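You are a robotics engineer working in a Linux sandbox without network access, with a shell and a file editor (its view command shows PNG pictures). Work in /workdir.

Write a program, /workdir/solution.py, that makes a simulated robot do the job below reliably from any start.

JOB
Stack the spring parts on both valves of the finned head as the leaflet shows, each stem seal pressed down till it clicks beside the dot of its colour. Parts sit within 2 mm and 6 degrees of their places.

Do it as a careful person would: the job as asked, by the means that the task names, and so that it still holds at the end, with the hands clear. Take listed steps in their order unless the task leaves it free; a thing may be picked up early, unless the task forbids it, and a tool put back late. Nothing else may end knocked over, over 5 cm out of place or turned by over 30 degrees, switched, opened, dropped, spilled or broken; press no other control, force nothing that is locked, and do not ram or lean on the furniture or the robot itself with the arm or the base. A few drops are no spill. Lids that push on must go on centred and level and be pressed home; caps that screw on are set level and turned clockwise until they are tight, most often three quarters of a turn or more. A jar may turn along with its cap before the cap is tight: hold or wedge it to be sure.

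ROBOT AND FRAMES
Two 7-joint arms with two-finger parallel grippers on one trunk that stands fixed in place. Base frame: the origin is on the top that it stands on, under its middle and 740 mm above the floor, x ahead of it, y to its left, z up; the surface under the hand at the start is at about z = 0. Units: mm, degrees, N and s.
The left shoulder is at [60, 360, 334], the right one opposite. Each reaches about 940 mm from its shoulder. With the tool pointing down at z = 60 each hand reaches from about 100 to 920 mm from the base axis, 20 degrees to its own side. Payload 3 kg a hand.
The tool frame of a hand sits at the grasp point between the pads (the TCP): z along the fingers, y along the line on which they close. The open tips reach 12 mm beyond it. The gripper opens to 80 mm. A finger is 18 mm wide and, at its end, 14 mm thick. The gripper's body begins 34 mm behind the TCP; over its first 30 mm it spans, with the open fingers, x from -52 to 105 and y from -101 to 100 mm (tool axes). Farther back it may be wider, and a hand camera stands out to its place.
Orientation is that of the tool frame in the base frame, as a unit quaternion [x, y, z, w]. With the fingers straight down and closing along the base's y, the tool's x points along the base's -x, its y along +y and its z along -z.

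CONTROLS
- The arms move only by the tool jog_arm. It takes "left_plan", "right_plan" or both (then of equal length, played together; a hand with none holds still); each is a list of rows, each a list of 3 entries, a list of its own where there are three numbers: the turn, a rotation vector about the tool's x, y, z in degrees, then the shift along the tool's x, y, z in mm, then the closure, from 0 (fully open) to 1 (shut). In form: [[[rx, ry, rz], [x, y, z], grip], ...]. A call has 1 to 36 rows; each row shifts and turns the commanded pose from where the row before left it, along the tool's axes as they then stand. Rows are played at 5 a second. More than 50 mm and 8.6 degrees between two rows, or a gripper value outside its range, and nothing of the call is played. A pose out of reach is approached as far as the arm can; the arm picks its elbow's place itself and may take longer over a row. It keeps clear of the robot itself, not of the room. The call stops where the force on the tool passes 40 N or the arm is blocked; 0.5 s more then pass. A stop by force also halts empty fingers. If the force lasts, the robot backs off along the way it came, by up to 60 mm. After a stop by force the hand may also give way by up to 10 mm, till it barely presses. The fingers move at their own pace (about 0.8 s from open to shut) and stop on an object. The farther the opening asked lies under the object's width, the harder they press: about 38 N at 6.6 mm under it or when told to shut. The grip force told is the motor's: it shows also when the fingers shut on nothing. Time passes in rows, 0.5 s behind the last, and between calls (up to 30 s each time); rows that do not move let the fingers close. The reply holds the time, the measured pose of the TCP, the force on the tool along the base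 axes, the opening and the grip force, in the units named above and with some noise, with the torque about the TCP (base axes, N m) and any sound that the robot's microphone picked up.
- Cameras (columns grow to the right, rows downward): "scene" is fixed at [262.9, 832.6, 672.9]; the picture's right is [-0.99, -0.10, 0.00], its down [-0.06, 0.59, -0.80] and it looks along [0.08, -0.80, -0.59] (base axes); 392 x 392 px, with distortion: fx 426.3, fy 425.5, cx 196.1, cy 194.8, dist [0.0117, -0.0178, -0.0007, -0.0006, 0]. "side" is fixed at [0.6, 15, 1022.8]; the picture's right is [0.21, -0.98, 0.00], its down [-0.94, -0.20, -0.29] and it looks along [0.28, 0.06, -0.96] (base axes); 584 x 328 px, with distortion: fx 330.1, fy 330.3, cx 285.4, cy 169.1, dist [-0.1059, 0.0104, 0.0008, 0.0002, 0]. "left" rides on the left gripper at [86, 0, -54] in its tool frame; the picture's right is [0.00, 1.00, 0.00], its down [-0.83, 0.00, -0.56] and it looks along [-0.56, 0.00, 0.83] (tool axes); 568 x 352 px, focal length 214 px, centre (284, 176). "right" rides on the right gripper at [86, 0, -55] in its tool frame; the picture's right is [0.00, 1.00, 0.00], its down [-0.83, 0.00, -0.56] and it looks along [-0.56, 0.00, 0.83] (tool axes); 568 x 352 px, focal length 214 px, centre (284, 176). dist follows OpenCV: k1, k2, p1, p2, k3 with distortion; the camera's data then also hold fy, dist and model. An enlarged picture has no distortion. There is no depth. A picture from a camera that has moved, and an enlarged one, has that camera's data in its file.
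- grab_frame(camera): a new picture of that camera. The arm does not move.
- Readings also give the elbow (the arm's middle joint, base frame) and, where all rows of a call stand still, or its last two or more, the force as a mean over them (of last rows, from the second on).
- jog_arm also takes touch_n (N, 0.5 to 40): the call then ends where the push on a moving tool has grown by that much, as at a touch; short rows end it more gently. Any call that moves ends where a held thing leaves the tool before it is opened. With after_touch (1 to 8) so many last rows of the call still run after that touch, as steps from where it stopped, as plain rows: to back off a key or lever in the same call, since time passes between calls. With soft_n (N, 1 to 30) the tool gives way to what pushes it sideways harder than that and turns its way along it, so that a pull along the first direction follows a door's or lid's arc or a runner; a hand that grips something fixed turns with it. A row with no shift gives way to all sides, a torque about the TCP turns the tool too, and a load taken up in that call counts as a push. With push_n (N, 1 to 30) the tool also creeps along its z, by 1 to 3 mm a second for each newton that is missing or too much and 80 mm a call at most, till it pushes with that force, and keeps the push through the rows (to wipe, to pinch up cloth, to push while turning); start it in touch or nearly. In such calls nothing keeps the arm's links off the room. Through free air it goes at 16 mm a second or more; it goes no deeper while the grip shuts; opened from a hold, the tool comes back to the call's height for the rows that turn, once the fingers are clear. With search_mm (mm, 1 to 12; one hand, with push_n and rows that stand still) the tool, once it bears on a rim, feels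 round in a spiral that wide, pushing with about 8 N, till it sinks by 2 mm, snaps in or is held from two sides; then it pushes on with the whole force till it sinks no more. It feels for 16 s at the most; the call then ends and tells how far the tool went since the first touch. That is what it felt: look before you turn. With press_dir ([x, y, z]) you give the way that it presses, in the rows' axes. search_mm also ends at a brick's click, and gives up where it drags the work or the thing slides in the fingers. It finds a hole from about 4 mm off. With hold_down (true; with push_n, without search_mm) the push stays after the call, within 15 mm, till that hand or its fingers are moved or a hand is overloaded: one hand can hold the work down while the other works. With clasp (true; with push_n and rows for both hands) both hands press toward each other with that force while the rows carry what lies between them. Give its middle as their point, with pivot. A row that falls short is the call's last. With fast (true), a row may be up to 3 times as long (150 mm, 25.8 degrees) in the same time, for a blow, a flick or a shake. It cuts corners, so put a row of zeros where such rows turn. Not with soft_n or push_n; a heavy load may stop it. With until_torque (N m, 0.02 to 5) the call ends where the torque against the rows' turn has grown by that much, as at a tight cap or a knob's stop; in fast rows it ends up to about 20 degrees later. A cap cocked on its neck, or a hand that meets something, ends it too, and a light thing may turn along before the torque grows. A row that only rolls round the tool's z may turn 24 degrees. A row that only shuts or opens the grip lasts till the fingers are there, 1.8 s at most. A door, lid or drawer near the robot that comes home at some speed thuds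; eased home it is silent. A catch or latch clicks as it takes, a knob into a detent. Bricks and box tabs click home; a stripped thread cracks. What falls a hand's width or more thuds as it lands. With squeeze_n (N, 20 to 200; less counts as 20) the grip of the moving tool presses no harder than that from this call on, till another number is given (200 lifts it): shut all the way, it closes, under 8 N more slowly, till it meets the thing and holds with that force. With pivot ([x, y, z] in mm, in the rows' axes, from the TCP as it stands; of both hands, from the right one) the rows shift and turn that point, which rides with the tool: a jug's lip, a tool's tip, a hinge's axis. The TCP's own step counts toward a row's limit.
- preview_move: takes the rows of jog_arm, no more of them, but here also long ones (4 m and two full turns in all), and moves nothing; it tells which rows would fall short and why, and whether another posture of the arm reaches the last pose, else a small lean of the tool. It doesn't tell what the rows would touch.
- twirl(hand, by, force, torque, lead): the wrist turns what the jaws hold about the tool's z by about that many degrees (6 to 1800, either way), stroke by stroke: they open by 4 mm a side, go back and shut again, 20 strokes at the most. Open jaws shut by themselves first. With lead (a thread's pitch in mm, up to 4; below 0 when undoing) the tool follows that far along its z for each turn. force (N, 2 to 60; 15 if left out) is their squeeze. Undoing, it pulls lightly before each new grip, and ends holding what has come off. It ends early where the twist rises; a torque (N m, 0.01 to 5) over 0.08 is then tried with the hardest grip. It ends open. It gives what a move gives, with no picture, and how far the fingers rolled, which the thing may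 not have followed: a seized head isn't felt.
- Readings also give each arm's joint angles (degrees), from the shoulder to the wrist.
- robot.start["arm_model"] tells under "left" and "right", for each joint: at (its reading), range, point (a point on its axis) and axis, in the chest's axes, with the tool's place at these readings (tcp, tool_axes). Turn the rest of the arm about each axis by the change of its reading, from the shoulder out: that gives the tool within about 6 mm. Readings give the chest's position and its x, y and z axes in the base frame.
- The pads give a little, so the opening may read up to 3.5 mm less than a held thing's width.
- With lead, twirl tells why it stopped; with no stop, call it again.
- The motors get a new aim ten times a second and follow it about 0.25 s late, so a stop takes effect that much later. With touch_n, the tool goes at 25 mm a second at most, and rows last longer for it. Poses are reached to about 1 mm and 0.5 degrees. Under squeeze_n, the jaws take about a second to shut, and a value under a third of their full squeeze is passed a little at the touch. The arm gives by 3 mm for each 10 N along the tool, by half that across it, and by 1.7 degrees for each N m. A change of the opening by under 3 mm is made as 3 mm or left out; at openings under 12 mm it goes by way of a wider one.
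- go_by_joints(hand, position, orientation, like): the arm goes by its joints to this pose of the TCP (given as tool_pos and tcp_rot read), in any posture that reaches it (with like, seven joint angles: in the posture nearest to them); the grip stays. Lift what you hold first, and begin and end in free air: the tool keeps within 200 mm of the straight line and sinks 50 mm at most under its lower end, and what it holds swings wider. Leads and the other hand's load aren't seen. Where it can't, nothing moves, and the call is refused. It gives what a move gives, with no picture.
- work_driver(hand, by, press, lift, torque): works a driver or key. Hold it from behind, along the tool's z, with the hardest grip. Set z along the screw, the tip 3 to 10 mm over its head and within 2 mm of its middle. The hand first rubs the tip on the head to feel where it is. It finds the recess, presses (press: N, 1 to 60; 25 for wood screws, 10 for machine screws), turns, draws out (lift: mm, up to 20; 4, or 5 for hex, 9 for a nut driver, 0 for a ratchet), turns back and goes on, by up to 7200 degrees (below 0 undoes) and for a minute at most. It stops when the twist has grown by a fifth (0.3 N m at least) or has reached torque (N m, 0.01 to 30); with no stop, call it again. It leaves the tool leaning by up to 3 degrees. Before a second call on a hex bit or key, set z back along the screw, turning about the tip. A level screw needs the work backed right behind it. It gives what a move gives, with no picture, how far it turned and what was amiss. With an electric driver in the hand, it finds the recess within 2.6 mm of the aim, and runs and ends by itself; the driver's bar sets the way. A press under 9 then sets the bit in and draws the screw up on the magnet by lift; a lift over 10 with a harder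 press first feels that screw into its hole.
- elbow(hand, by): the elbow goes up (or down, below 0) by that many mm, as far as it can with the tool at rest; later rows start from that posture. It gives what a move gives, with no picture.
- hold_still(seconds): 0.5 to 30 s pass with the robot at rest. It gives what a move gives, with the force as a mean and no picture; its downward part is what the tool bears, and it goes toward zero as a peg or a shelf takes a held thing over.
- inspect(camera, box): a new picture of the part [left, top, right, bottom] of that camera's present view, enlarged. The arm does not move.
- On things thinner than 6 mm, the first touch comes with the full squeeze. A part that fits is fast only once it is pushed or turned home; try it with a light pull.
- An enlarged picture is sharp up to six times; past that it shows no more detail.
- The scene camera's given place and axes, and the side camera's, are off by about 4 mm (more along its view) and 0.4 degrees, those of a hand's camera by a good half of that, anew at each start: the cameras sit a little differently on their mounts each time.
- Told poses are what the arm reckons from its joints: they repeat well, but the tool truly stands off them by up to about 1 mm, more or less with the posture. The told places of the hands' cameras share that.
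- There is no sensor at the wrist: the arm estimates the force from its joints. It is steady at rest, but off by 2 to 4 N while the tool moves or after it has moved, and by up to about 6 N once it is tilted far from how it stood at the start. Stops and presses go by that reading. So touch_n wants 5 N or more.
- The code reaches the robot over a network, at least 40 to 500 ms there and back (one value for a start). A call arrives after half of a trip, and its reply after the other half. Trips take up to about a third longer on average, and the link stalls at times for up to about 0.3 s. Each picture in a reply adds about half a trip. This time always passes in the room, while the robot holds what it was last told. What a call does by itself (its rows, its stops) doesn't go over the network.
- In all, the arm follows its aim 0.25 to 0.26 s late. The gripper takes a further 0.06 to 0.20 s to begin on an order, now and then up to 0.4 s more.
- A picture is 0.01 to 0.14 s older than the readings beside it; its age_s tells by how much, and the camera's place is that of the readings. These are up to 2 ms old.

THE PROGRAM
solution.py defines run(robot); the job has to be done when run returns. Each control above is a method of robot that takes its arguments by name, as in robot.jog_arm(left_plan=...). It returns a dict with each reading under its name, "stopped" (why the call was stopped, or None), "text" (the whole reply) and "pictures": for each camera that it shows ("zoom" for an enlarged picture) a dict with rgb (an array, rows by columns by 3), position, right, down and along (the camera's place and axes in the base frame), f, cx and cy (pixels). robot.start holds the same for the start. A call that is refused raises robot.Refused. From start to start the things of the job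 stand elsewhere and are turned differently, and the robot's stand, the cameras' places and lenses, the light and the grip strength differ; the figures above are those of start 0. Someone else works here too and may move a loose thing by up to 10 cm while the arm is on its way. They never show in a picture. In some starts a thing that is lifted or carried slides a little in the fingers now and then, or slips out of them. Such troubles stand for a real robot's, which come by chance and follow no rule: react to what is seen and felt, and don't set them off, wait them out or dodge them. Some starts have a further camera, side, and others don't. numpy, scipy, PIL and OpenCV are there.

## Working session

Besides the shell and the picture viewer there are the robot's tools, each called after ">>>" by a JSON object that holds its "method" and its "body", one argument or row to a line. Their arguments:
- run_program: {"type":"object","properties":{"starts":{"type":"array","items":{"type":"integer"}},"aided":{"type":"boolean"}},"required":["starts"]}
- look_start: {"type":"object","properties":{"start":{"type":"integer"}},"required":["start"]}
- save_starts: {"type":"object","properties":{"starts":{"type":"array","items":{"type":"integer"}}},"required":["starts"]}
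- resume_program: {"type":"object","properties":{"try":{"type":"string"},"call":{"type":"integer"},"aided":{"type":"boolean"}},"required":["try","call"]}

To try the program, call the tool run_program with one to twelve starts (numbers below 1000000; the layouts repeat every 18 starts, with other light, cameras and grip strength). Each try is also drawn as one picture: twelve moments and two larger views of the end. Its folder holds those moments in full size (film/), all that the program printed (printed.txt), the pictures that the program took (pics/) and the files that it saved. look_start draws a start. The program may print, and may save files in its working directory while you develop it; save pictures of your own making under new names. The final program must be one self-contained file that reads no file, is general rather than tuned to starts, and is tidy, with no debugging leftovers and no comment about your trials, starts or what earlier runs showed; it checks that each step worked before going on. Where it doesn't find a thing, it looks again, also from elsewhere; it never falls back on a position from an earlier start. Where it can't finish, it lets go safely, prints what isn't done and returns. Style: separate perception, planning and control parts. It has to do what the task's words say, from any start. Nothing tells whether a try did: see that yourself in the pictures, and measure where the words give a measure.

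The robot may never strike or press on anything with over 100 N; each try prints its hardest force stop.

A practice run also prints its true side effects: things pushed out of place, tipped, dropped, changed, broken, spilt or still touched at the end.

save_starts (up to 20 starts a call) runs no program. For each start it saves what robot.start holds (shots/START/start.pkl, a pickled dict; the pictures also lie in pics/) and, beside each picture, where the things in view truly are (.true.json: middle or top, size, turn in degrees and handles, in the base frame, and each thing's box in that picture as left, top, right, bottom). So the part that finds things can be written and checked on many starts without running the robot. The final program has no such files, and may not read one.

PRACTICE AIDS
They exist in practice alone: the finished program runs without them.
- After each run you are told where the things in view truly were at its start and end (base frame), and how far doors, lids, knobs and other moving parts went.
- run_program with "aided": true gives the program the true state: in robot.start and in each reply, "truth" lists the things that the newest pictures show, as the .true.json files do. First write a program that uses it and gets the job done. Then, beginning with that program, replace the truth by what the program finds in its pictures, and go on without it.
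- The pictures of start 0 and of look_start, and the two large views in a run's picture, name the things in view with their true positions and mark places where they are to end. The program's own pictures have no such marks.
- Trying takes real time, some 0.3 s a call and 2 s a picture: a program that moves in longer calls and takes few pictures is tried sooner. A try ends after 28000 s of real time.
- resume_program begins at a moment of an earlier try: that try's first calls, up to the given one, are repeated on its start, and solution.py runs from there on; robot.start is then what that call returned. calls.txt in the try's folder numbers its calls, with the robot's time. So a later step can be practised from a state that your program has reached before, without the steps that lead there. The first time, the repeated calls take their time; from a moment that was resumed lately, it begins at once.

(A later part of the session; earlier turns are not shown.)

```bash
cd /workdir && cat src/d_plan.py src/e_arm.py
```

```text
# ======================================================================================
# Planning
# ======================================================================================

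DOWN = np.diag([-1.0, 1.0, -1.0])               # fingers down, camera toward the robot
YAWS = np.arange(-30, 211, 15)                  # of the right hand; the left one's are mirrored
PALM = 34.0                                     # how far behind the TCP the hand's body begins


def grid(xs, ys, zs):
    return np.array(list(product(xs, ys, zs)), float)


def spread(low, high, step):
    return np.linspace(low, high, int(np.ceil((high - low) / step)) + 1)


def hull(shape):
    """Points on the cylinder round a part."""
    return np.concatenate([circle(shape.radius, z * Z, 16)[0] for z in spread(-shape.height / 2, shape.height / 2, 8)])


MAST_POINTS = np.concatenate([grid(spread(0, 82, 12), spread(-24, 24, 12), spread(0, 102, 15))]
                             + [circle(42 if z < 70 else 24, z * Z, 16)[0] for z in spread(0, 600, 15)])
HEAD_POINTS = np.concatenate([grid(spread(-75, 75, 10), spread(-60, 60, 10), [-40, -24, -8]),
                              grid(spread(-58, 58, 10), spread(-38, 38, 10), [0])]
                             + [circle(3.5, valve + z * Z, 6)[0] for valve in VALVES.values()
                                for z in spread(0, STEM_TOP, 8)])
LEAFLET_POINTS = np.array([t * LEAFLET_TOP + y * Y for t in spread(0, 1, 0.04)
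                           for y in spread(-LEAFLET_WIDTH / 2 - 8, LEAFLET_WIDTH / 2 + 8, 12)])


@dataclass(eq=False)
class Part:
    kind: Kind
    pose: Pose

    def carried(self, frame):
        return Part(self.kind, frame @ self.pose)


class Scene:
    """What is known of the things on the table. Stacked parts are kept in the head's frame."""

    def __init__(self):
        self.leaflet = self.head = None
        self.trays = {}                         # the pose of each
        self.loose, self.stacked = [], []
        self.astray = set()                     # kinds of which a part may not be on its peg
        self.felt = []                          # points where the fingers met something

    def parts(self, but=None):
        return [part for part in self.loose if part is not but] + [part.carried(self.head) for part in self.stacked]

    def screens(self, but=None):
        return [(part.kind.shape, part.pose) for part in self.parts(but)] + [(HEAD, self.head)] * bool(self.head)

    def obstacles(self, but=None):
        fixed = [(Pose(), MAST_POINTS), (self.head, HEAD_POINTS), (self.leaflet, LEAFLET_POINTS)]
        return np.concatenate([pose @ points for pose, points in fixed if pose]
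                              + [pose @ tray.points() for tray, pose in self.trays.items()]
                              + [part.pose @ hull(part.kind.shape) for part in self.parts(but)] + self.felt)

    def ground(self, points):
        """The height of the table or the tray's floor under each point."""
        height = np.zeros(len(points))
        for tray, pose in self.trays.items():
            height[np.all(np.abs((pose.inv() @ points)[:, :2]) < tray.HALF, 1)] = tray.FLOOR
        return height

    def on_valve(self, colour, height):
        return self.head @ (VALVES[colour] + height * Z)

    def is_home(self, part, colour):
        off = part.pose.p - self.on_valve(colour, part.kind.place)
        return norm(off[:2]) < 1.8 and abs(off[2]) < part.kind.slack and part.pose.lean < 5.5


def tool_pose(point, yaw, pitch=0.0):
    """With a positive pitch, the camera's side of the hand is the higher one."""
    return Pose(point, turn(Z * yaw) @ DOWN @ turn(Y * pitch))


def at_height(pose, z):
    return pose.shifted(Z * (z - pose.p[2]))


def tilt_of(tool):
    """The rotation vector that takes the fingers from straight down to where they point."""
    return rotvec(swing(-Z, tool.axis))


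def yaw_of(tool, side):
    """The tool's yaw, in the range that this side's wrist turns through."""
    closing = turn(-tilt_of(tool)) @ tool.R[:, 1]
    return wrapped(bearing(closing) - 90 - 90 * side) + 90 * side


def hand_shape(opening, held=None):
    boxes = HAND_BODY + finger_boxes(opening)
    if held:
        points = held.pose @ hull(held.kind.shape)
        boxes.append(tuple(zip(points.min(0), points.max(0))))
    return Boxes(boxes)


def hang(shape, tool):
    """How far the shape reaches down under the TCP."""
    return -float((shape.corners @ tool.R[2]).min())


def clearance(shape, tools, obstacles, enough=25.0):
    """The least gap between the obstacles and the shape at any of these poses."""
    low, high = shape.corners.min(0) - enough, shape.corners.max(0) + enough
    least = enough
    for tool in tools:
        points = tool.inv() @ obstacles
        least = shape.distance(points[np.all((points > low) & (points < high), 1)]).min(initial=least)
    return least


def path(start, stops, side, step, turn_step=8.0):
    """Poses in small steps through the stops, turning the way that the wrist allows."""
    poses = []
    for a, b in zip([start] + stops, stops):
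        yaws = vec(yaw_of(a, side), yaw_of(b, side))
        tilts = np.array([tilt_of(a), tilt_of(b)])
        angle = abs(yaws[1] - yaws[0]) + norm(tilts[1] - tilts[0])
        count = int(np.ceil(max(norm(b.p - a.p) / step, angle / turn_step) - 1e-6))
        for t in np.arange(1, count + 1) / max(count, 1):
            mix = vec(1 - t, t)
            poses.append(tool_pose(mix @ (a.p, b.p), mix @ yaws).turned(mix @ tilts))
    return poses


def ways(start, goal, side, shape, obstacles):
    """Clear ways from start to goal, the simplest first: up, across over all loose things, and down.

    Beside the other arm's shoulder there is no room to rise or to turn, so some ways rise and sink
    on a slant, and some turn the hand over the middle of the table.
    """
    margin = min(8.0, clearance(shape, [start, goal], obstacles) - 2.0)
    over = DECK_Z + STEM_TOP + 10 + max(hang(shape, start), hang(shape, goal))
    slants = [(0, 80) if pose.p[2] < over - 15 else (0,) for pose in (start, goal)]
    for middle, leave, arrive in product((None, over + 60, 340), *slants):
        up, down = (at_height(pose.shifted(X * slant), max(pose.p[2], over))
                    for pose, slant in ((start, leave), (goal, arrive)))
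        turning = [Pose((280, 0, middle), pose.R) for pose in (start, goal) if middle]
        stops = [up, *turning, down, goal]
        if clearance(shape, path(start, stops, side, 15, 6), obstacles, 12) >= margin:
            yield stops


def place_costs(scene, side):
    """For each yaw, how far the camera is from the side of the head that has the dots."""
    best = bearing(scene.head.R[:, 1])
    return {side * yaw: abs(wrapped(side * yaw - best)) for yaw in YAWS}


def slant(held):
    """How far the held part is turned from upright in a hand that points down."""
    return 180 - held.pose.lean


def bite(held):
    """The length of the part's wall that lies between the pads."""
    wall = held.pose @ np.outer(np.arange(*held.kind.shape.wall, 0.25), Z)
    deepest = TIP - 0.3 - 3 * abs(held.pose.axis[0])
    return 0.25 * np.sum((np.abs(wall[:, 0]) < PAD) & (wall[:, 2] < deepest) & (wall[:, 2] > -7))


def finger_reach(held):
    """How far up the held part, from its middle, the fingers reach."""
    axis = held.pose.axis
    return PAD * abs(axis[0]) + TIP * max(axis[2], 0) - held.pose.p @ axis


def is_stackable(held):
    return slant(held) < 17


def is_passable(held):
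    """Whether the other hand can take the part from this one the right way up."""
    disc = np.ptp(held.kind.shape.wall) < 5
    lying = abs(slant(held) - 90) < 13 and held.pose.axis[0] < 0 and not disc
    return (lying or slant(held) > 160) and finger_reach(held) < held.kind.share + 0.3


@dataclass
class Grasp:
    tool: Pose
    opening: float
    held: Part                                  # in the tool's frame

    @property
    def lead_in(self):
        """The stops from where the camera has a last look at the part."""
        near = self.tool.shifted(-15 * self.tool.axis)
        return [near.shifted(Z * 30), near, self.tool]


def grip_attitudes(pose, side):
    """Yaws and orientations of the tool that have the pads on opposite sides of the part's wall."""
    for yaw in side * YAWS:
        level = tool_pose(pose.p, yaw).R
        askew = level[:, 1] @ pose.axis
        closing = unit(level[:, 1] - askew * pose.axis)
        if abs(askew) < 0.14 + 0.2 * pose.axis[2] ** 2:
            for pitch in (0, 8, -8, 16, -16, 24, -24, 32):
                yield yaw, swing(level[:, 1], closing) @ level @ turn(Y * pitch)


def holds(kind, attitude):
    """The ways to hold a part that is turned like this in the hand, each with a cost."""
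    centred = [Part(kind, Pose(Z * (kind.hold * abs(attitude[2, 2]) + back), attitude)) for back in (0, 2, 4, 7)]
    if is_stackable(centred[0]):
        return [(20 * slant(held) + 25 * rank, held) for rank, held in enumerate(centred)]
    shared = [held.carried(Pose(held.pose.axis * (finger_reach(held) - kind.share))) for held in centred]
    askew = min(abs(slant(centred[0]) - 90), 180 - slant(centred[0]))
    return ([(700 + 20 * askew + 10 * rank, held) for rank, held in enumerate(shared) if is_passable(held)]
            + [(1400 + 10 * rank, held) for rank, held in enumerate(centred)])


def grasps(scene, part, side):
    """Grasps of the part where it lies, the best first."""
    kind, width = part.kind, 2 * part.kind.shape.radius
    obstacles = scene.obstacles(but=part)
    obstacles = obstacles[np.linalg.norm(obstacles - part.pose.p, axis=1) < 330]
    costs = place_costs(scene, side)
    place_yaw = min(costs, key=costs.get)
    options = []
    for yaw, R in grip_attitudes(part.pose, side):
        pose, up = part.pose, -R[:, 2] if abs(R[:, 2] @ part.pose.axis) > 0.25 else -R[:, 0]
        if kind.shape.reversible and pose.axis @ up < 0:
            pose = pose.flipped()
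        found = []
        for (cost, held), travel in product(holds(kind, R.T @ pose.R), (6, 3)):
            shape, tool = hand_shape(width + 2 * travel), pose @ held.pose.inv()
            corners = tool @ shape.corners
            tool = tool.shifted(-tool.axis * max((scene.ground(corners) + 0.1 - corners[:, 2]).max() / -R[2, 2], 0))
            grasp = Grasp(tool, width + 2 * travel, Part(kind, tool.inv() @ pose))
            if bite(grasp.held) >= kind.bite and not any(least < cost + 100 * (travel < 6) for least, _ in found):
                gap = clearance(shape, path(tool, grasp.lead_in[1::-1], side, 15) + [tool], obstacles, 12)
                if gap > 1.2 and clearance(Boxes(finger_boxes(grasp.opening, travel - 1.5)), [tool], obstacles, 1) > 0:
                    found.append((cost + 100 * (travel < 6) + 15 * (12 - gap), grasp))
        if found:
            cost, grasp = min(found, key=lambda option: option[0])
            options.append((cost + abs(yaw - place_yaw) + 5 * norm(tilt_of(grasp.tool)), grasp))
    return [grasp for _, grasp in sorted(options, key=lambda option: option[0])]


def holding_like(held, point, attitude, axis):
    """The tool pose near that attitude that has the held part's middle at the point, and along the axis."""
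    R = swing(attitude @ held.pose.axis, axis) @ attitude
    return Pose(point - R @ held.pose.p, R)


def holding_at(held, point, yaw):
    return holding_like(held, point, tool_pose(point, yaw).R, Z)


def hover_height(kind):
    return STEM_TOP + 12 + kind.shape.height / 2


def release_height(held):
    """How deep over the deck the hand can take the part: the palm has to stay over the stem."""
    return max(held.kind.release, STEM_TOP + 2 - PALM - held.pose.p[2])


def place_yaws(scene, held, colour, side):
    """Yaws at which the hand can take the held part down the valve, the best first."""
    shape = hand_shape(2 * held.kind.shape.radius + 6)
    obstacles = scene.obstacles()
    beside = np.linalg.norm((obstacles - scene.on_valve(colour, 0))[:, :2], axis=1) > 17
    heights = spread(release_height(held), hover_height(held.kind), 15)
    options = []
    for yaw, cost in place_costs(scene, side).items():
        tools = [holding_at(held, scene.on_valve(colour, height), yaw) for height in heights]
        raised = obstacles[beside & (obstacles[:, 2] > DECK_Z + 1)]
        gap = clearance(shape, tools, raised, 8)
        if gap > 1.5:
            options.append((cost + 12 * (8 - gap), yaw))
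    return [yaw for _, yaw in sorted(options)]


def survey_poses():
    """Where the hand looks over the table from: first all of it, then its parts from nearer."""
    return [tool_pose((290, 0, 360), 0, 14)] + [tool_pose((x, y, 320), 0, 14) for x, y in
                                                ((300, 170), (300, -170), (380, 0), (250, 0))]


def calibration_poses(scene, side):
    """Groups of poses over the head. One of each group shows it from another side or height."""
    def group(height, yaws):
        return [tool_pose(scene.head.p + (x, 0, height), side * yaw) for yaw in yaws for x in (0, 35, -35)]
    first, middle, last = (0, 20, 40, 60), (100, 80, 120), (175, 155, 195, 135)
    return [group(260, first), group(260, last), group(105, last), group(105, middle), group(105, first)]

# ======================================================================================
# Control
# ======================================================================================

class Mishap(Exception):
    """Something didn't go as planned; a new look may mend it."""


class Arm:
    """One arm with its gripper and its camera."""

    GIVE = 0.3                                  # mm for each N along the tool

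    def __init__(self, robot, name):
        self.robot, self.name = robot, name
        self.side = 1 if name == "right" else -1
        self.heard = ""                         # the sounds since this was last cleared
        self.read(robot.start)
        self.aim = self.pose                    # the pose that it was last told
        self.opening = FULL_OPENING             # the opening that it was last told
        self.mount = self.pose.inv() @ told_camera(robot.start["pictures"][name])
        self.correction = None                  # of the camera's told pose, once it is calibrated
        self.held = None                        # the part in the fingers, in the tool's frame

    def read(self, reply):
        self.pose = Pose(reply[f"{self.name}_tool_pos"], Rotation.from_quat(reply[f"{self.name}_tcp_rot"]).as_matrix())
        self.width = reply[f"{self.name}_grip_width"]
        self.heard += str(reply.get("heard") or "")

    @property
    def shape(self):
        return hand_shape(self.width, self.held)

    def plan(self, poses):
        steps = [a.inv() @ b for a, b in zip([self.aim] + poses, poses)]
        closure = 1 - self.opening / FULL_OPENING
        return {f"{self.name}_plan": [[rotvec(step.R).tolist(), step.p.tolist(), closure] for step in steps]}

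    def play(self, poses, **options):
        """Play the poses, up to a stop. Gives the last reply."""
        poses = poses or [self.aim]
        for first in range(0, len(poses), 36):
            chunk = poses[first:first + 36]
            reply = self.robot.jog_arm(**self.plan(chunk), **options)
            self.read(reply)
            self.aim = self.pose if reply["stopped"] else chunk[-1]
            if reply["stopped"]:
                break
        if self.held and not self.grips(self.held.kind):
            lost, self.held = self.held, None
            raise Mishap(f"the {lost.kind.name} slipped out of the fingers")
        return reply

    def grips(self, kind):
        return -4.5 < self.width - 2 * kind.shape.radius < 1.5

    def move(self, *stops, **options):
        """Go through the stops. Tells whether it got there."""
        reply = self.play(path(self.aim, list(stops), self.side, 25 if self.held else 45), **options)
        off = norm(self.pose.p - stops[-1].p)
        if off > 3 and not reply["stopped"]:
            self.settle()
        return off < 8 and not reply["stopped"]

    def go(self, *stops, **options):
        if not self.move(*stops, **options):
            raise Mishap(f"the {self.name} hand was stopped on its way")

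    def way_to(self, goal, obstacles, then=(), opening=None):
        """A clear way to the goal that the arm can follow, and go on from through further stops."""
        shape = hand_shape(opening, self.held) if opening else self.shape
        for way in ways(self.aim, goal, self.side, shape, obstacles):
            poses = path(self.aim, way + list(then), self.side, 70, 25) or [self.aim]
            verdict = self.robot.preview_move(**self.plan(poses[::-1][::len(poses) // 37 + 1][::-1]))["text"]
            if "every row is in reach" in verdict:
                return way
            if "no clear posture" in verdict:
                break
        return None

    def follow(self, way):
        """Follow a way; where it goes down among the things, by feel."""
        high = [stop.p[2] > DECK_Z + STEM_TOP + 10 for stop in way]
        last = max(np.flatnonzero(high), default=-1)
        if last >= 0:
            self.go(*way[:last + 1])
        if way[last + 1:]:
            self.go(*way[last + 1:], touch_n=9)

    def settle(self):
        """Let the arm come to rest. Further moves count from where it truly is."""
        self.read(self.robot.hold_still(seconds=0.6))
        self.aim = self.pose

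    def push(self, force, seconds, **options):
        """Push straight down with that force."""
        reply = self.play([self.aim] * int(5 * seconds), push_n=force, press_dir=(-self.aim.R[2]).tolist(), **options)
        self.aim = self.pose.shifted(-Z * self.GIVE * max(reply[f"{self.name}_contact_force"][2], 0))
        return reply

    def set_jaws(self, opening):
        self.opening = min(opening, FULL_OPENING)
        self.play([self.aim] * 2)

    def let_go(self):
        self.held = None
        self.set_jaws(self.width + 8)

    def view(self, picture, screens):
        hand = [(Boxes(finger_boxes(self.width)), self.pose)]
        return View(picture, self.correction or Pose(), hand + screens)

    def look(self):
        return self.view(self.robot.grab_frame(camera=self.name)["pictures"][self.name], [])

    def zoom(self, point, radius, screens):
        """An enlarged view of what lies within the radius of the point, or None if it is out of sight."""
        whole = self.robot.start["pictures"][self.name]
        size = vec(*np.shape(whole["rgb"])[1::-1])
        q = (self.pose @ self.mount).inv() @ point
        middle = vec(whole["cx"], whole["cy"]) + whole["f"] * q[:2] / max(q[2], 1.0)
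        if np.any(middle < 0) or np.any(middle > size):
            return None
        half = size / 2 * np.clip(2 * radius * whole["f"] * norm(q) / q[2] ** 2 / size[1], 1 / 6, 1)
        middle = np.clip(middle, half, size - half)
        reply = self.robot.inspect(camera=self.name, box=[*(middle - half), *(middle + half)])
        return self.view(reply["pictures"]["zoom"], screens)
```

```bash
cd /workdir && cat src/f_job.py src/z_dev.py
```

```text
class Lookout:
    """Aims the cameras and keeps the scene up to date."""

    def __init__(self, scene):
        self.scene = scene

    def sight_head(self, arm, guess, reach):
        """The head's pose from a view of its deck, if it is within reach of the guess."""
        scene = self.scene
        screens = [(part.kind.shape, guess @ part.pose) for part in scene.stacked]
        if arm.held:
            screens.append((arm.held.kind.shape, arm.pose @ arm.held.pose))
        view = arm.zoom(guess.p, 58 + reach / 2, screens)
        if arm.correction:
            return view, view and fit_head(view, at_height(guess, DECK_Z), reach, 0.3)
        return view, view and fit_head(view, guess, reach, 3.0)

    def track_head(self, arm):
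        _, head = self.sight_head(arm, self.scene.head, 8)
        if not head:
            raise Mishap("the head isn't where it was")
        self.scene.head = head

    def sight(self, arm, kind, guesses, reach, doubt, but=None):
        """The best fit of a part of this kind near the guesses, or None."""
        places = np.array([guess.p for guess in guesses])
        radius = kind.shape.extent + reach + norm(np.ptp(places, axis=0)) / 2
        view = arm.zoom(places.mean(0), radius, self.scene.screens(but))
        return view and recognise(kind, guesses, view, reach, doubt)

    def track_held(self, arm):
        """See whether the held part has slid or tilted in the fingers."""
        kind, before = arm.held.kind, arm.pose @ arm.held.pose
        guesses = [guess for tilt in (0, -8, 8, -16, 16)
                   for guess in spun(kind.shape, before.turned(arm.pose.R[:, 1] * tilt))]
        view = arm.zoom(before.p, kind.shape.extent + 6, self.scene.screens())
        fit = locate(kind.shape, guesses, view, 8, leeway((0.6, 0.15, 4), (1, 5, 15), arm.pose.R))
        moved = norm(fit.pose.p - before.p) > 1 or fit.pose.axis @ before.axis < np.cos(np.radians(2.5))
        if moved and fit.score > max(0.4, agreement(kind.shape, before, view) + 0.05):
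            arm.held = Part(kind, arm.pose.inv() @ fit.pose)

    def sight_on_valve(self, arm, kind, colour, highest):
        """The pose of a part of this kind on the valve, from its place up to that height."""
        heights = spread(kind.place, highest, 6)
        guesses = [pose for height in heights for pose in spun(kind.shape, Pose(self.scene.on_valve(colour, height)))]
        return self.sight(arm, kind, guesses, 4, leeway((0.2, 0.2, 4), (3, 3, 15)))

    def find_head(self, arm, view):
        for guess in head_guesses(view, self.scene.leaflet)[:4]:
            _, head = self.sight_head(arm, guess, 12)
            if head:
                return head
        return None

    def find_parts(self, arm, view, kind, count, known):
        """Add parts of this kind to the scene till it has count of them."""
        scene = self.scene
        spots, _ = Map(view, kind.stock_z).spots(kind.tint, kind.shape.radius, scene.leaflet, 7)
        for spot in spots[~on_head(view, spots, scene.head)]:
            if sum(part.kind is kind for part in scene.loose) >= count:
                break
            if any(norm((part.pose.p - spot)[:2]) < part.kind.shape.radius for part in scene.loose):
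                continue
            same = [part for part in known if part.kind is kind and norm(part.pose.p - spot) < 10]
            pose = same[0].pose if same else self.sight(arm, kind, spun(kind.shape, Pose(spot)), 12,
                                                        leeway((20, 20, 1.5), (1, 1, 15)))
            if pose:
                scene.loose.append(Part(kind, pose))

    def survey(self, arm, wanted):
        """Find the leaflet, the head and the wanted parts: a list of kinds, the next one first."""
        scene = self.scene
        known, scene.loose, head = scene.loose, [], None
        for pose in survey_poses():
            arm.go(at_height(arm.aim, max(arm.aim.p[2], pose.p[2])), pose)
            arm.settle()
            view = arm.look()
            scene.leaflet = find_leaflet(view) or scene.leaflet
            head = head or scene.leaflet and self.find_head(arm, view)
            if head:
                scene.head = head
                for kind in sorted(set(wanted), key=lambda kind: -kind.shape.extent):
                    self.find_parts(arm, view, kind, wanted.count(kind), known)
                if not wanted or any(part.kind is wanted[0] for part in scene.loose):
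                    return
        raise Mishap(f"the {wanted[0].name if head else 'head'} can't be found")

    def calibrate(self, arm):
        """Learn where the camera truly sits, by looking at the head from several sides."""
        sightings = []
        for group in calibration_poses(self.scene, arm.side):
            way = next(filter(None, (arm.way_to(pose, self.scene.obstacles()) for pose in group)), None)
            if way:
                arm.follow(way)
                arm.settle()
                view, head = self.sight_head(arm, self.scene.head, 12)
                if not head:
                    raise Mishap("the head isn't where it was")
                sightings.append((view, head))
                self.scene.head = head
        if len(sightings) < 4:
            raise Mishap("the head can't be seen from enough sides")
        correction, misfit = calibrate(sightings)
        if misfit > 0.45:
            raise Mishap("the head moved while it was looked at")
        arm.correction = correction
        self.track_head(arm)


class Job:
    """The leaflet's steps, one part at a time, each with the arm that reaches across to it."""

    TRIES = 3

    def __init__(self, robot):
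        self.arms = [Arm(robot, name) for name in ("right", "left")]
        self.scene = Scene()
        self.lookout = Lookout(self.scene)
        self.todo = list(STEPS)
        self.surveyed = False

    def do(self):
        for arm in self.arms:
            arm.move(at_height(arm.aim, 420))
        self.park(self.arms[1])
        while self.todo:
            self.do_step(*self.todo[0])
            self.todo.pop(0)

    def do_step(self, kind, colour):
        for tries_left in reversed(range(self.TRIES)):
            try:
                if not self.surveyed:
                    self.survey()
                if not self.arm.held:
                    self.fetch(kind)
                self.stack(colour)
                return
            except Mishap as mishap:
                if not tries_left:
                    raise
                print(f"{mishap}: looking again")
                self.surveyed = False
                self.withdraw()

    def survey(self):
        self.withdraw()
        self.lookout.survey(self.arm, [kind for kind, _ in self.todo[bool(self.arm.held):]])
        self.surveyed = True

    def withdraw(self):
        """Take the working hand up and away from the things."""
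        arm = self.arm
        if arm.aim.p[2] < 300:
            arm.move(arm.aim.shifted(Z * 45))
            way = arm.way_to(survey_poses()[0], self.scene.obstacles())
            arm.move(*way or [at_height(arm.aim, 340)])

    def park(self, arm):
        arm.move(tool_pose((480, -400 * arm.side, 500), 0))

    def take_over(self, arm):
        if arm is not self.arm:
            self.withdraw()
            self.park(self.arm)
            self.arm = arm
            self.survey()
        if not arm.correction:
            self.lookout.calibrate(arm)

    def approach(self, kind):
        """Bring a hand over a part of this kind. Gives the part and the pose that grips it."""
        def candidates():
            parts = [part for part in self.scene.loose if part.kind is kind]
            return sorted(parts, key=lambda part: norm(part.pose.p - self.scene.head.p))

        if not candidates():
            raise Mishap(f"no {kind.name} is known")
        across = candidates()[0].pose.p[1]
        for arm in sorted(self.arms, key=lambda arm: -arm.side * across - 100 * (arm is self.arm)):
            self.take_over(arm)
            for part in candidates():
                for grasp in grasps(self.scene, part, arm.side)[:40]:
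                    way = arm.way_to(grasp.shifted(Z * 45), self.scene.obstacles(), [grasp], jaw_opening(kind))
                    if way:
                        arm.opening = jaw_opening(kind)
                        arm.follow(way)
                        return part, grasp
        raise Mishap(f"no hand can get at the {kind.name}")

    def fetch(self, kind):
        part, grasp = self.approach(kind)
        arm = self.arm
        arm.settle()
        pose = self.lookout.sight(arm, kind, spun(kind.shape, at_height(part.pose, kind.stock_z)), 8,
                                  leeway((20, 20, 0.3), (1, 1, 15)), but=part)
        self.scene.loose.remove(part)
        if not pose:
            raise Mishap(f"the {kind.name} isn't where it was")
        grasp = grasp.shifted(pose.p - part.pose.p)
        arm.go(grasp.shifted(Z * 25), grasp, touch_n=8)
        arm.set_jaws(0)
        arm.settle()
        if not arm.grips(kind):
            arm.set_jaws(jaw_opening(kind))
            raise Mishap(f"the fingers missed the {kind.name}")
        seated = arm.pose.inv() @ Pose(pose.p, swing(pose.axis, Z) @ pose.R)
        arm.held = Part(kind, seated.shifted(-Y * seated.p[1]))
        arm.go(arm.aim.shifted(Z * 45))

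    def carry(self, colour):
        """Bring the held part over the valve. Gives the tool's yaw there."""
        arm, scene, kind = self.arm, self.scene, self.arm.held.kind
        for yaw in place_yaws(scene, arm.held, colour, arm.side):
            over, home = (holding_at(arm.held, scene.on_valve(colour, height), yaw)
                          for height in (hover_height(kind), kind.place))
            way = arm.way_to(over, scene.obstacles(), [home])
            if way:
                arm.follow(way)
                return yaw
        raise Mishap(f"there is no way to the valve for the {kind.name}")

    def lower(self, holding):
        """Take the held part down the valve by feel. Gives the sounds that were heard."""
        arm, kind = self.arm, self.arm.held.kind
        arm.go(holding(hover_height(kind)), holding(kind.entry + 4), touch_n=7)
        arm.settle()
        arm.go(holding(kind.entry + 3))
        goal = holding(release_height(arm.held))
        for _ in range(2):
            if arm.move(goal, touch_n=14) or arm.pose.p[2] < goal.p[2] + kind.drop:
                return
        if kind not in SEALS.values() and arm.pose.p[2] > holding(kind.entry - 3).p[2]:
            arm.push(8, 1, search_mm=2)
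            if arm.pose.p[2] > holding(kind.entry - 2).p[2]:
                raise Mishap(f"the {kind.name} doesn't go on")

    def click(self):
        """Press the held seal till it clicks."""
        arm = self.arm
        for force, options in ((25, {}), (30, {}), (30, {"search_mm": 2})):
            if "snap" not in arm.heard:
                arm.push(force, 2.4, **options)
        if "snap" not in arm.heard:
            raise Mishap(f"the {arm.held.kind.name} didn't click")

    def stack(self, colour):
        arm, scene, kind = self.arm, self.scene, self.arm.held.kind
        yaw = self.carry(colour)
        arm.settle()
        self.lookout.track_held(arm)
        self.lookout.track_head(arm)
        arm.heard = ""
        self.lower(lambda height: holding_at(arm.held, scene.on_valve(colour, height), yaw))
        if kind in SEALS.values():
            self.click()
        arm.let_go()
        arm.go(at_height(arm.aim, DECK_Z + 100))
        arm.settle()
        self.lookout.track_head(arm)
        pose = self.lookout.sight_on_valve(arm, kind, colour, kind.place + 12)
        if not pose or norm(pose.p - scene.on_valve(colour, kind.place)) > 2 or pose.lean > 6:
            print("NOT HOME", kind.name)
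        scene.stacked.append(Part(kind, scene.head.inv() @ (pose or Pose(scene.on_valve(colour, kind.place)))))

    def finish(self):
        self.withdraw()


def run(robot):
    job = Job(robot)
    try:
        job.do()
    except (Mishap, robot.Refused) as trouble:
        print(f"Giving up: {trouble}. Not done:",
              ", ".join(f"{kind.name} by the {colour} dot" for kind, colour in job.todo))
    job.finish()


# ---------------- development wrapper (not part of the final program) ----------------
import pickle as _pk, traceback as _tb, time as _tm
np.set_printoptions(suppress=True,precision=2,linewidth=200)
_T=[]
def _p(*a): _T.append(' '.join(str(x) for x in a))
class _Log:
    def __init__(s,robot):
        s.robot=robot; s.start=robot.start; s.Refused=robot.Refused; s.items=[]; s.tag=''; s.npic=0; s.prev=0; s.bad=0
    def __getattr__(s,n):
        f=getattr(s.robot,n)
        def g(**k):
            r=f(**k)
            d={a:b for a,b in r.items() if a!='pictures'}
            d['pics']={c:{a:b for a,b in p.items() if a!='rgb'} for c,p in r['pictures'].items()}
            s.items.append((n,k,d,s.tag))
            if n=='preview_move': s.prev+=1; s.bad+='every row is in reach' not in r['text']
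            elif s.prev: 
                if s.bad: _p('    previews',s.prev,'failed',s.bad)
                s.prev=s.bad=0
            if n=='jog_arm':
                h='left' if 'left_plan' in k else 'right'
                o={a:b for a,b in k.items() if not a.endswith('plan') and a!='press_dir'}
                if r['stopped'] or 'push_n' in o or r.get('heard') or o.get('touch_n')==14:
                    _p('    #%d'%len(s.items),h,o,r[h+'_tool_pos'],'F',r[h+'_contact_force'],'w',r[h+'_grip_width'],r.get('heard') or '',(r['stopped'] or '').split('): ')[-1][:60])
            return r
        return g
_LOG=[None]
def _n(): return '#%d'%len(_LOG[0].items)
def _wrap(cls,name,before=None,after=None):
    f=getattr(cls,name)
    def g(*a,**k):
        if before: before(*a,**k)
        r=f(*a,**k)
        if after: after(r,*a,**k)
        return r
    setattr(cls,name,g)
_recognise=recognise
_FITS=[]
def recognise(kind,guesses,view,reach,doubt,*a,**k):
    r=_recognise(kind,guesses,view,reach,doubt,*a,**k)
    f=_last[0]
    _FITS.append((len(_LOG[0].items),kind.name,f.pose.p,f.pose.R,view.camera.p,view.camera.R))
    _p('  ',_n(),'fit',kind.name,'OK' if r else 'no','s %.2f t %.2f'%(f.score,tint_of(kind,f.pose,view)),f.pose.p,'d',f.pose.p-guesses[0].p,'lean %.1f'%f.pose.lean,'px %.1f'%view.scale(f.pose.p))
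    return r
_locate=locate; _last=[None]
def locate(*a,**k):
    _last[0]=_locate(*a,**k); return _last[0]
_fit_head=fit_head
def fit_head(view,guess,*a,**k):
    r=_fit_head(view,guess,*a,**k); f=_last[0]
    _FITS.append((len(_LOG[0].items),'head',f.pose.p,f.pose.R,view.camera.p,view.camera.R))
    _p('  ',_n(),'head','OK' if r else 'no','s %.2f'%f.score,f.pose.p,'%.2f'%bearing(f.pose.R[:,0]),'px %.1f'%view.scale(f.pose.p))
    return r
_calibrate=calibrate
def calibrate(s):
    c,m=_calibrate(s); _p('   calibration',c.p,rotvec(c.R),'%.2f'%m); return c,m
def _init(s,*a): Exception.__init__(s,*a); _p('!! MISHAP',_n(),*a)
Mishap.__init__=_init
_wrap(Job,'do_step',lambda s,k,c:_p('STEP',k.name,c,_n(),'t',[i[2]['time'] for i in _LOG[0].items if 'time' in i[2]][-1:]))
_wrap(Job,'survey',lambda s:_p(' survey',s.arm.name,_n()))
_wrap(Job,'approach',None,lambda r,s,k:_p(' grasp',s.arm.name,r[1].p,'yaw %.0f'%yaw_of(r[1],s.arm.side),'tilt %.0f'%(180-r[1].lean)))
_wrap(Job,'carry',None,lambda r,s,*k:_p(' carry yaw',r,'w',s.arm.width,'inhand',s.arm.held.pose.p))
_wrap(Lookout,'track_held',None,lambda r,s,a:_p('   ',_n(),'held s %.2f'%_last[0].score,(a.pose.inv()@_last[0].pose).p,'tilt',rotvec(swing(-Z,(a.pose.inv()@_last[0].pose).axis))[:2],'kept',a.held.pose.p))
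_run=run
def run(robot):
    _LOG[0]=L=_Log(robot); t0=_tm.time()
    try: _run(L)
    except Exception: _p(_tb.format_exc()); print('CRASH',_tb.format_exc()[-600:])
    finally:
        _p('END real %.0f s cpu %.0f s'%(_tm.time()-t0,_tm.process_time()),_n())
        open('trace.txt','w').write('\n'.join(_T)+'\n'); _pk.dump(L.items,open('log.pkl','wb')); _pk.dump(_FITS,open('fits.pkl','wb'))
```

```bash
cd /workdir && cat t_g.py dd.py t_e.py t_drop.py dev.py calls.py pic.py mont.py; cat solution.py | tail -70; ls runs; ls runs/020* | head -30
```

```text
from dd import *
import time
S=samples(); pins=pickle.load(open('pins.pkl','rb'))
def scene_of(r,i):
    sc=Scene(); sc.head=Pose(*r['head']); sc.leaflet=Pose(*r['leaflet']); k=r['k']
    h=[x for x in r['all'] if x['name']=='finned head']
    if h and norm(np.array(h[0]['centre'])[:2]-sc.head.p[:2])>5: sc.head=Pose((*h[0]['centre'][:2],58),turn(Z*h[0]['yaw']))
    order=[kk for kk,_ in STEPS]
    sc.loose=[Part(K[n],Pose(p,R)) for n,p,R in r['loose'] if order.index(K[n])>=order.index(k)]
    for tr,nm,f in ((TRAYS[0],'seal tray',180),(TRAYS[1],'spring tray',0)):
        t=[x for q in S if q['st']==r['st'] for x in q['all'] if x['name']==nm]
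        if t: sc.trays[tr]=Pose((*t[0]['centre'][:2],0),turn(Z*(t[0]['yaw']+f)))
    part=Part(k,Pose(*pins[i][:2])); sc.loose.append(part); return sc,part
if __name__=='__main__':
  for i,r in enumerate(S):
    if i not in pins: continue
    sc,part=scene_of(r,i); t=time.time(); o=[]
    for side in ((1,-1) if r['arm']=='right' else (-1,1)):
        g=grasps(sc,part,side)
        o.append('NONE' if not g else '%2d %s th%3.0f lean%2.0f op%d'%(len(g),'stack' if is_stackable(g[0].held) else 'pass ' if is_passable(g[0].held) else 'down ',slant(g[0].held),norm(tilt_of(g[0].tool)),g[0].opening-2*part.kind.shape.radius+.1))
    print(i,r['kind'][-8:],'%3d'%part.pose.lean,' | '.join(o),'%.1fs'%(time.time()-t))
from dev import *
K={k.name:k for k,_ in STEPS}
def samples(runs=(20,)):
    out=[]
    for run in runs:
        for d in sorted(glob.glob(f'/workdir/runs/{run:03d}_start*'),key=lambda d:int(d.split('start')[1])):
            st=int(d.split('start')[1]); R=Run(run,st)
            for r in pickle.load(open(d+'/drops.pkl','rb')):
                R.cal[r['arm']]=Pose(*r['corr']); r['R']=R; r['st']=st; r['k']=K[r['kind']]; out.append(r)
    return out
if __name__=='__main__':
    S=samples(); ims=[]
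    for i,r in enumerate(S):
        t=r['truth']; print(i,r['st'],r['kind'],t and (t['centre'],t['tilt'],t['yaw']),len(r['near']))
        if r['near']:
            v=r['R'].view(r['near'][0]); im=v.rgb[:,108:460,::-1].astype(np.uint8).copy(); im=cv2.resize(im,(200,200),interpolation=cv2.INTER_AREA)
            cv2.putText(im,'%d t%s'%(i,t['tilt']),(3,16),0,.55,(255,0,255),2); ims.append(im)
    while len(ims)%10: ims.append(ims[0]*0)
    cv2.imwrite('v/a.png',np.vstack([np.hstack(ims[i:i+10]) for i in range(0,len(ims),10)]))
from dd import *
import time,sys
from multiprocessing import Pool
cv2.setNumThreads(1)
S=samples()
def one(i):
    r=S[i]; t=r['truth']; k=r['k']
    if len(r['near'])<2: return None
    scr=[(K[n].shape,Pose(p,R)) for n,p,R in r['loose']]
    vs=[r['R'].view(n,scr) for n in r['near']]; t0=time.time()
    spot=r['aim'].copy(); spot[2]=k.stock_z
    spot=spot+ (np.array(t['centre'])-vs[0].camera.p)*0
    f=pin_down(k.shape,spot,vs); c=np.array(t['centre'])
    lean=f.pose.lean; 
    if isinstance(k.shape,Coil): lean=min(lean,180-lean)
    e=norm(f.pose.p-c); bad=e>1.6 or abs(lean-t['tilt'])>5
    im=np.hstack([cv2.resize(overlay(v,[(k.shape,f.pose)],1,k.shape.extent+5),(200,200),interpolation=cv2.INTER_AREA) for v in vs]); cv2.putText(im,str(i),(3,16),0,.55,(0,0,255),2)
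    return bad,'%d %s s %.2f tint %.2f err %s lean %.0f/%d %.1fs'%(i,k.name,f.score,np.mean([tint_of(k,f.pose,v) for v in vs]),(f.pose.p-c).round(1),lean,t['tilt'],time.time()-t0),im,f
if __name__=='__main__':
    with Pool(os.cpu_count()) as p: out=p.map(one,range(len(S)))
    pickle.dump({i:(o[3].pose.p,o[3].pose.R,o[0]) for i,o in enumerate(out) if o},open('pins.pkl','wb'))
    ims=[]
    for o in out:
        if o and (o[0] or len(sys.argv)>1): print('BAD' if o[0] else '   ',o[1])
        if o and o[0]: ims.append(o[2])
    print(sum(bool(o and o[0]) for o in out),'bad of',sum(bool(o) for o in out),'least good score',min(o[3].score for o in out if o and not o[0]))
    if ims:
        while len(ims)%4: ims.append(ims[0]*0)
        cv2.imwrite('v/a.png',np.vstack([np.hstack(ims[i:i+4]) for i in range(0,len(ims),4)]))

def run(robot):
    _LOG[0]=L=_Log(robot); rec=[]
    rng=np.random.default_rng(int(abs(robot.start['right_tool_pos'][0]*1000+robot.start['pictures']['right']['rgb'].sum()))%100000)
    def truth(): return L.items[-1][2].get('truth')
    try:
        job=Job(L); sc=job.scene
        for arm in job.arms: arm.move(at_height(arm.aim,420))
        job.park(job.arms[1]); job.survey()
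        order=[(k,c) for k,c in STEPS if k not in (INNER,OUTER)]; rng.shuffle(order)
        o2=[(k,c) for k,c in STEPS if k in (INNER,OUTER)]; rng.shuffle(o2)
        job.todo=[]
        _sv=job.survey
        job.survey=lambda: job.withdraw()
        known=[]
        for kind,colour in order+o2:
            try:
                job.fetch(kind); arm=job.arm; frm=arm.pose.p.copy()
                yaw=place_yaws(sc,arm.held,colour,arm.side)[0]
                over=holding_at(arm.held,sc.on_valve(colour,hover_height(kind)),yaw)
                way=arm.way_to(over,sc.obstacles())
                if not way: way=[at_height(arm.aim,150),Pose((280,0,150),arm.aim.R)]
                poses=path(arm.aim,way,arm.side,25)[:36]
                k=int(rng.integers(2,5)) if rng.random()<.7 else int(rng.integers(2,len(poses)))
                k=min(k,len(poses)-1)
                pl=arm.plan(poses[:k+4]); rows=list(pl.values())[0]
                for r in rows[k:]: r[2]=1-jaw_opening(kind)/80
                rep=L.jog_arm(**pl); arm.read(rep); arm.aim=arm.pose; arm.held=None; arm.opening=jaw_opening(kind)
                job.withdraw(); arm.settle(); arm.look(); far=[len(L.items)]; T=list(truth())
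                sp=survey_poses()[1 if frm[1]>0 else 2]
                if arm.move(sp): arm.settle(); arm.look(); far.append(len(L.items)); T+=truth()
                c=[t for t in T if t['name']==kind.name and all(norm(np.array(t['centre'])-p.pose.p)>5 for p in sc.loose if p.kind is kind) and all(norm(np.array(t['centre'])-q)>3 for q in known)]
                near=[]; t=c[-1] if c else None
                if t:
                    known.append(np.array(t['centre'])); aim=np.array(t['centre'])+rng.normal(size=3)*4; got=[]
                    for yaw in (180,135,90,45,0):
                        if any(abs(yaw-g)<89 for g in got) or len(got)==2: continue
                        w=arm.way_to(tool_pose((aim[0],aim[1],max(135,aim[2]+90)),yaw*arm.side),sc.obstacles())
                        if w:
                            arm.follow(w); arm.settle()
                            if arm.zoom(aim,kind.shape.extent+22,[]): got.append(yaw); near.append(len(L.items))
                    tt=[x for x in truth() or [] if x['name']==kind.name]
                    if tt: t=min(tt,key=lambda x:norm(np.array(x['centre'])-t['centre']))
                else: aim=None
                rec.append(dict(kind=kind.name,frm=frm,far=far,near=near,truth=t,aim=aim,all=T,arm=arm.name,corr=(arm.correction.p,arm.correction.R),
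                    loose=[(p.kind.name,p.pose.p,p.pose.R) for p in sc.loose],head=(sc.head.p,sc.head.R),leaflet=(sc.leaflet.p,sc.leaflet.R)))
                _p('DROP',kind.name,k,len(poses),frm,t and (t['centre'],t['tilt']),near)
            except Mishap as m:
                job.arm.held=None; job.withdraw()
    except Exception: _p(_tb.format_exc()); print(_tb.format_exc()[-500:])
    finally:
        open('trace.txt','w').write('\n'.join(_T)+'\n'); _pk.dump(L.items,open('log.pkl','wb')); _pk.dump(_FITS,open('fits.pkl','wb')); _pk.dump(rec,open('drops.pkl','wb'))
import glob,os
_src=''.join(open(f).read() for f in sorted(glob.glob('/workdir/src/[a-y]_*.py')))
exec(compile(_src,'/workdir/_all.py','exec'))
open('/workdir/_all.py','w').write(_src)
import rl,mont
np.set_printoptions(suppress=True,precision=2,linewidth=200)
def corr(m): return Pose(m[:3],turn(m[3:6]))
def overlay(view,items,k=1,crop=None):
    im=cv2.resize(view.rgb[:,:,::-1].clip(0,255).astype(np.uint8),None,fx=k,fy=k,interpolation=cv2.INTER_CUBIC)
    for shape,pose in items:
        _,uv,_=visible_edges(shape,pose,view)
        for u in uv: cv2.circle(im,tuple(np.rint(((u+.5)*k-.5)*16).astype(int)),12,(255,0,255),-1,cv2.LINE_AA,4)
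    if crop is not None:
        c=(view.project(items[0][1].p)*k).astype(int); r=int(crop*view.f/view.depth(items[0][1].p)*k)
        im=cv2.copyMakeBorder(im,r,r,r,r,0)[c[1]:c[1]+2*r,c[0]:c[0]+2*r]
        im=cv2.resize(im,(400,400),interpolation=cv2.INTER_AREA)
    return im
import json
def layout(s):
    th={}
    for f in glob.glob(f'/workdir/shots/{s%18}/pics/*.true.json'):
        for t in json.load(open(f))['things']: th[(t['name'],tuple(t['centre']))]=t
    return list(th.values())
import pickle, pic
class Run:
    def __init__(s,run,start):
        s.d=glob.glob(f'/workdir/runs/{int(run):03d}_start{start}')[0]; s.it=pickle.load(open(s.d+'/log.pkl','rb')); s.fs=pic.files(run,start)
        s.fits=pickle.load(open(s.d+'/fits.pkl','rb'))
        s.cal={}; arm=None
        for l in open(s.d+'/trace.txt'):
            if l.startswith(' survey'): arm=l.split()[1]
            if 'calibration' in l:
                x=[float(t) for t in l.replace('[',' ').replace(']',' ').split()[1:7]]; s.cal[arm]=corr(np.array(x))
    def tool(s,n,h):
        r=next(i[2] for i in s.it[n-1::-1] if h+'_tool_pos' in i[2])
        return Pose(r[h+'_tool_pos'],Rotation.from_quat(r[h+'_tcp_rot']).as_matrix()),r[h+'_grip_width']
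    def view(s,n,screens=()):
        name,k,r,_=s.it[n-1]; p=dict(list(r['pics'].values())[0]); p['rgb']=cv2.imread(s.fs[n])[:,:,::-1]; h=k['camera']
        t,w=s.tool(n,h); v=View(p,s.cal.get(h,Pose()),[(Boxes(finger_boxes(w)),t)]+list(screens)); v.tool=t; return v
import sys,pickle,glob,numpy as np
d=glob.glob(f'/workdir/runs/{int(sys.argv[1]):03d}_start{sys.argv[2]}')[0]
it=pickle.load(open(d+'/log.pkl','rb'))
for i in range(int(sys.argv[3]),min(len(it),int(sys.argv[4]))+1):
    n,k,r,_=it[i-1]
    h='left' if 'left_plan' in k else 'right' if 'right_plan' in k else (sys.argv[5] if len(sys.argv)>5 else 'right')
    o={a:(b if not a.endswith('plan') else '%d rows sum %s g%.2f'%(len(b),np.round(np.sum([x[1] for x in b],0),1),b[-1][2])) for a,b in k.items() if a not in('box','press_dir')}
    if n=='preview_move': print(i,n,o,r['text'][:260].replace('\n',' '))
    else: print(i,n,o,r.get('time'),r.get(h+'_tool_pos'),'F',r.get(h+'_contact_force'),'w',r.get(h+'_grip_width'),r.get(h+'_gripper_force'),r.get('stopped'),r.get('heard') or '')
# pic.py run start out cols k call1 call2 ... : montage of the pictures taken by those calls
import sys,glob,os,pickle,mont
def files(run,start):
    d=glob.glob(f'/workdir/runs/{int(run):03d}_start{start}')[0]
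    it=pickle.load(open(d+'/log.pkl','rb'))
    fs=[f for f in sorted(glob.glob(d+'/pics/*.png'),key=lambda f:int(os.path.basename(f).split('_')[0])) if not os.path.basename(f).startswith('000')]
    m={};i=0
    for n,(name,k,r,_) in enumerate(it,1):
        for c in r['pics']: m[n]=fs[i]; i+=1
    return m
if __name__=='__main__':
    m=files(sys.argv[1],sys.argv[2])
    mont.mont([m[int(c)] for c in sys.argv[6:]],sys.argv[3],int(sys.argv[4]),float(sys.argv[5]))
import sys,cv2,numpy as np
def mont(files,out,cols=2,k=1.0,label=True):
    ims=[cv2.imread(f) if isinstance(f,str) else f for f in files]
    ims=[cv2.resize(i,None,fx=k,fy=k,interpolation=cv2.INTER_CUBIC if k>1 else cv2.INTER_AREA) for i in ims]
    H=max(i.shape[0] for i in ims);W=max(i.shape[1] for i in ims)
    rows=(len(ims)+cols-1)//cols
    c=np.zeros((rows*H,cols*W,3),np.uint8)
    for n,i in enumerate(ims):
        r,q=divmod(n,cols); c[r*H:r*H+i.shape[0],q*W:q*W+i.shape[1]]=i
        if label and isinstance(files[n],str): cv2.putText(c,files[n].split('/')[-1][:-4],(q*W+3,r*H+14),0,0.5,(0,0,255),1)
    cv2.imwrite(out,c)
if __name__=='__main__':
    mont(sys.argv[4:],sys.argv[1],int(sys.argv[2]),float(sys.argv[3]))
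def _n(): return '#%d'%len(_LOG[0].items)
def _wrap(cls,name,before=None,after=None):
    f=getattr(cls,name)
    def g(*a,**k):
        if before: before(*a,**k)
        r=f(*a,**k)
        if after: after(r,*a,**k)
        return r
    setattr(cls,name,g)
_recognise=recognise
_FITS=[]
def recognise(kind,guesses,view,reach,doubt,*a,**k):
    r=_recognise(kind,guesses,view,reach,doubt,*a,**k)
    f=_last[0]
    _FITS.append((len(_LOG[0].items),kind.name,f.pose.p,f.pose.R,view.camera.p,view.camera.R))
    _p('  ',_n(),'fit',kind.name,'OK' if r else 'no','s %.2f t %.2f'%(f.score,tint_of(kind,f.pose,view)),f.pose.p,'d',f.pose.p-guesses[0].p,'lean %.1f'%f.pose.lean,'px %.1f'%view.scale(f.pose.p))
    return r
_locate=locate; _last=[None]
def locate(*a,**k):
    _last[0]=_locate(*a,**k); return _last[0]
_fit_head=fit_head
def fit_head(view,guess,*a,**k):
    r=_fit_head(view,guess,*a,**k); f=_last[0]
    _FITS.append((len(_LOG[0].items),'head',f.pose.p,f.pose.R,view.camera.p,view.camera.R))
    _p('  ',_n(),'head','OK' if r else 'no','s %.2f'%f.score,f.pose.p,'%.2f'%bearing(f.pose.R[:,0]),'px %.1f'%view.scale(f.pose.p))
    return r
_calibrate=calibrate
def calibrate(s):
    c,m=_calibrate(s); _p('   calibration',c.p,rotvec(c.R),'%.2f'%m); return c,m
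def _init(s,*a): Exception.__init__(s,*a); _p('!! MISHAP',_n(),*a)
Mishap.__init__=_init
_wrap(Job,'do_step',lambda s,k,c:_p('STEP',k.name,c,_n(),'t',[i[2]['time'] for i in _LOG[0].items if 'time' in i[2]][-1:]))
_wrap(Job,'survey',lambda s:_p(' survey',s.arm.name,_n()))
_wrap(Job,'approach',None,lambda r,s,k:_p(' grasp',s.arm.name,r[1].p,'yaw %.0f'%yaw_of(r[1],s.arm.side),'tilt %.0f'%(180-r[1].lean)))
_wrap(Job,'carry',None,lambda r,s,*k:_p(' carry yaw',r,'w',s.arm.width,'inhand',s.arm.held.pose.p))
_wrap(Lookout,'track_held',None,lambda r,s,a:_p('   ',_n(),'held s %.2f'%_last[0].score,(a.pose.inv()@_last[0].pose).p,'tilt',rotvec(swing(-Z,(a.pose.inv()@_last[0].pose).axis))[:2],'kept',a.held.pose.p))
_run=run
def run(robot):
    _LOG[0]=L=_Log(robot); t0=_tm.time()
    try: _run(L)
    except Exception: _p(_tb.format_exc()); print('CRASH',_tb.format_exc()[-600:])
    finally:
        _p('END real %.0f s cpu %.0f s'%(_tm.time()-t0,_tm.process_time()),_n())
        open('trace.txt','w').write('\n'.join(_T)+'\n'); _pk.dump(L.items,open('log.pkl','wb')); _pk.dump(_FITS,open('fits.pkl','wb'))

def run(robot):
    _LOG[0]=L=_Log(robot)
    try:
        A,B=Arm(L,'right'),Arm(L,'left')
        for a in (A,B): a.move(at_height(a.aim,420))
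        def home():
            for a in (B,A): a.move(tool_pose((400,-280*a.side,400),0))
        def pv(a,stops):
            return L.preview_move(**a.plan(path(a.aim,stops,a.side,60,12)))['text'][:150]
        def st(a): r=L.items[-1][2]; return '%s el %s j %s'%(a.name,np.round(r[a.name+'_elbow']),np.round(r[a.name+'_joint angles']))
        M=vec(320,0,250)
        for G,T,lean,yg,yt,gap,off,w in ((B,A,45,90,90,11.6,10.2,15),(A,B,45,90,90,13,13,22),(A,B,90,-25,65,8,10,30),(A,B,90,65,-25,8,10,30),(B,A,90,0,90,11.6,13.2,15),(B,A,90,20,20,11.6,13.2,15)):
            home(); print('--',G.name,'gives',lean,yg,yt)
            t=tool_pose(M,yt*T.side).turned(X*lean*T.side); g=tool_pose(M,yg*G.side).turned(X*lean*G.side)
            g=g.shifted(t.axis*off); t=t.shifted(-t.axis*gap)
            G.opening=w; T.opening=w+12
            print(G.move(g.shifted(-g.axis*70),g),st(G))
            print(T.move(t.shifted(-t.axis*70)),st(T)); v=pv(T,[t]); print(v)
            if 'every' in v:
                print(T.move(t,touch_n=8),st(T)); L.grab_frame(camera='scene'); L.grab_frame(camera=T.name)
                T.set_jaws(w); G.set_jaws(w+12); print(pv(G,[g.shifted(-g.axis*70)]), G.move(g.shifted(-g.axis*70)))
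            T.move(t.shifted(-t.axis*70)); G.move(g.shifted(-g.axis*70))
        home(); print(st(A),st(B))
    finally:
        _pk.dump(L.items,open('log.pkl','wb'))
002_start0
003_start0
004_start9
005_start9
006_start9
007_start1
008_start2
009_start0
009_start13
009_start15
009_start3
009_start6
009_start9
010_start2
011_start2
012_start2
013_start2
014_start2
015_start2
016_start0
016_start1
016_start2
017_start0
017_start3
017_start4
017_start5
017_start6
017_start7
017_start8
017_start9
018_start2
019_start0
019_start10
019_start11
019_start12
019_start13
019_start14
019_start15
019_start16
019_start17
019_start20
019_start8
019_start9
020_start0
020_start1
020_start10
020_start14
020_start3
020_start4
020_start7
020_start8
021_start2
runs/020_start0:
calls.txt
drops.pkl
film
film.png
fits.pkl
log.pkl
pics
printed.txt
solution.py
trace.txt

runs/020_start1:
calls.txt
drops.pkl
film
film.png
fits.pkl
log.pkl
pics
printed.txt
solution.py
trace.txt

runs/020_start10:
calls.txt
drops.pkl
film
film.png
fits.pkl
```

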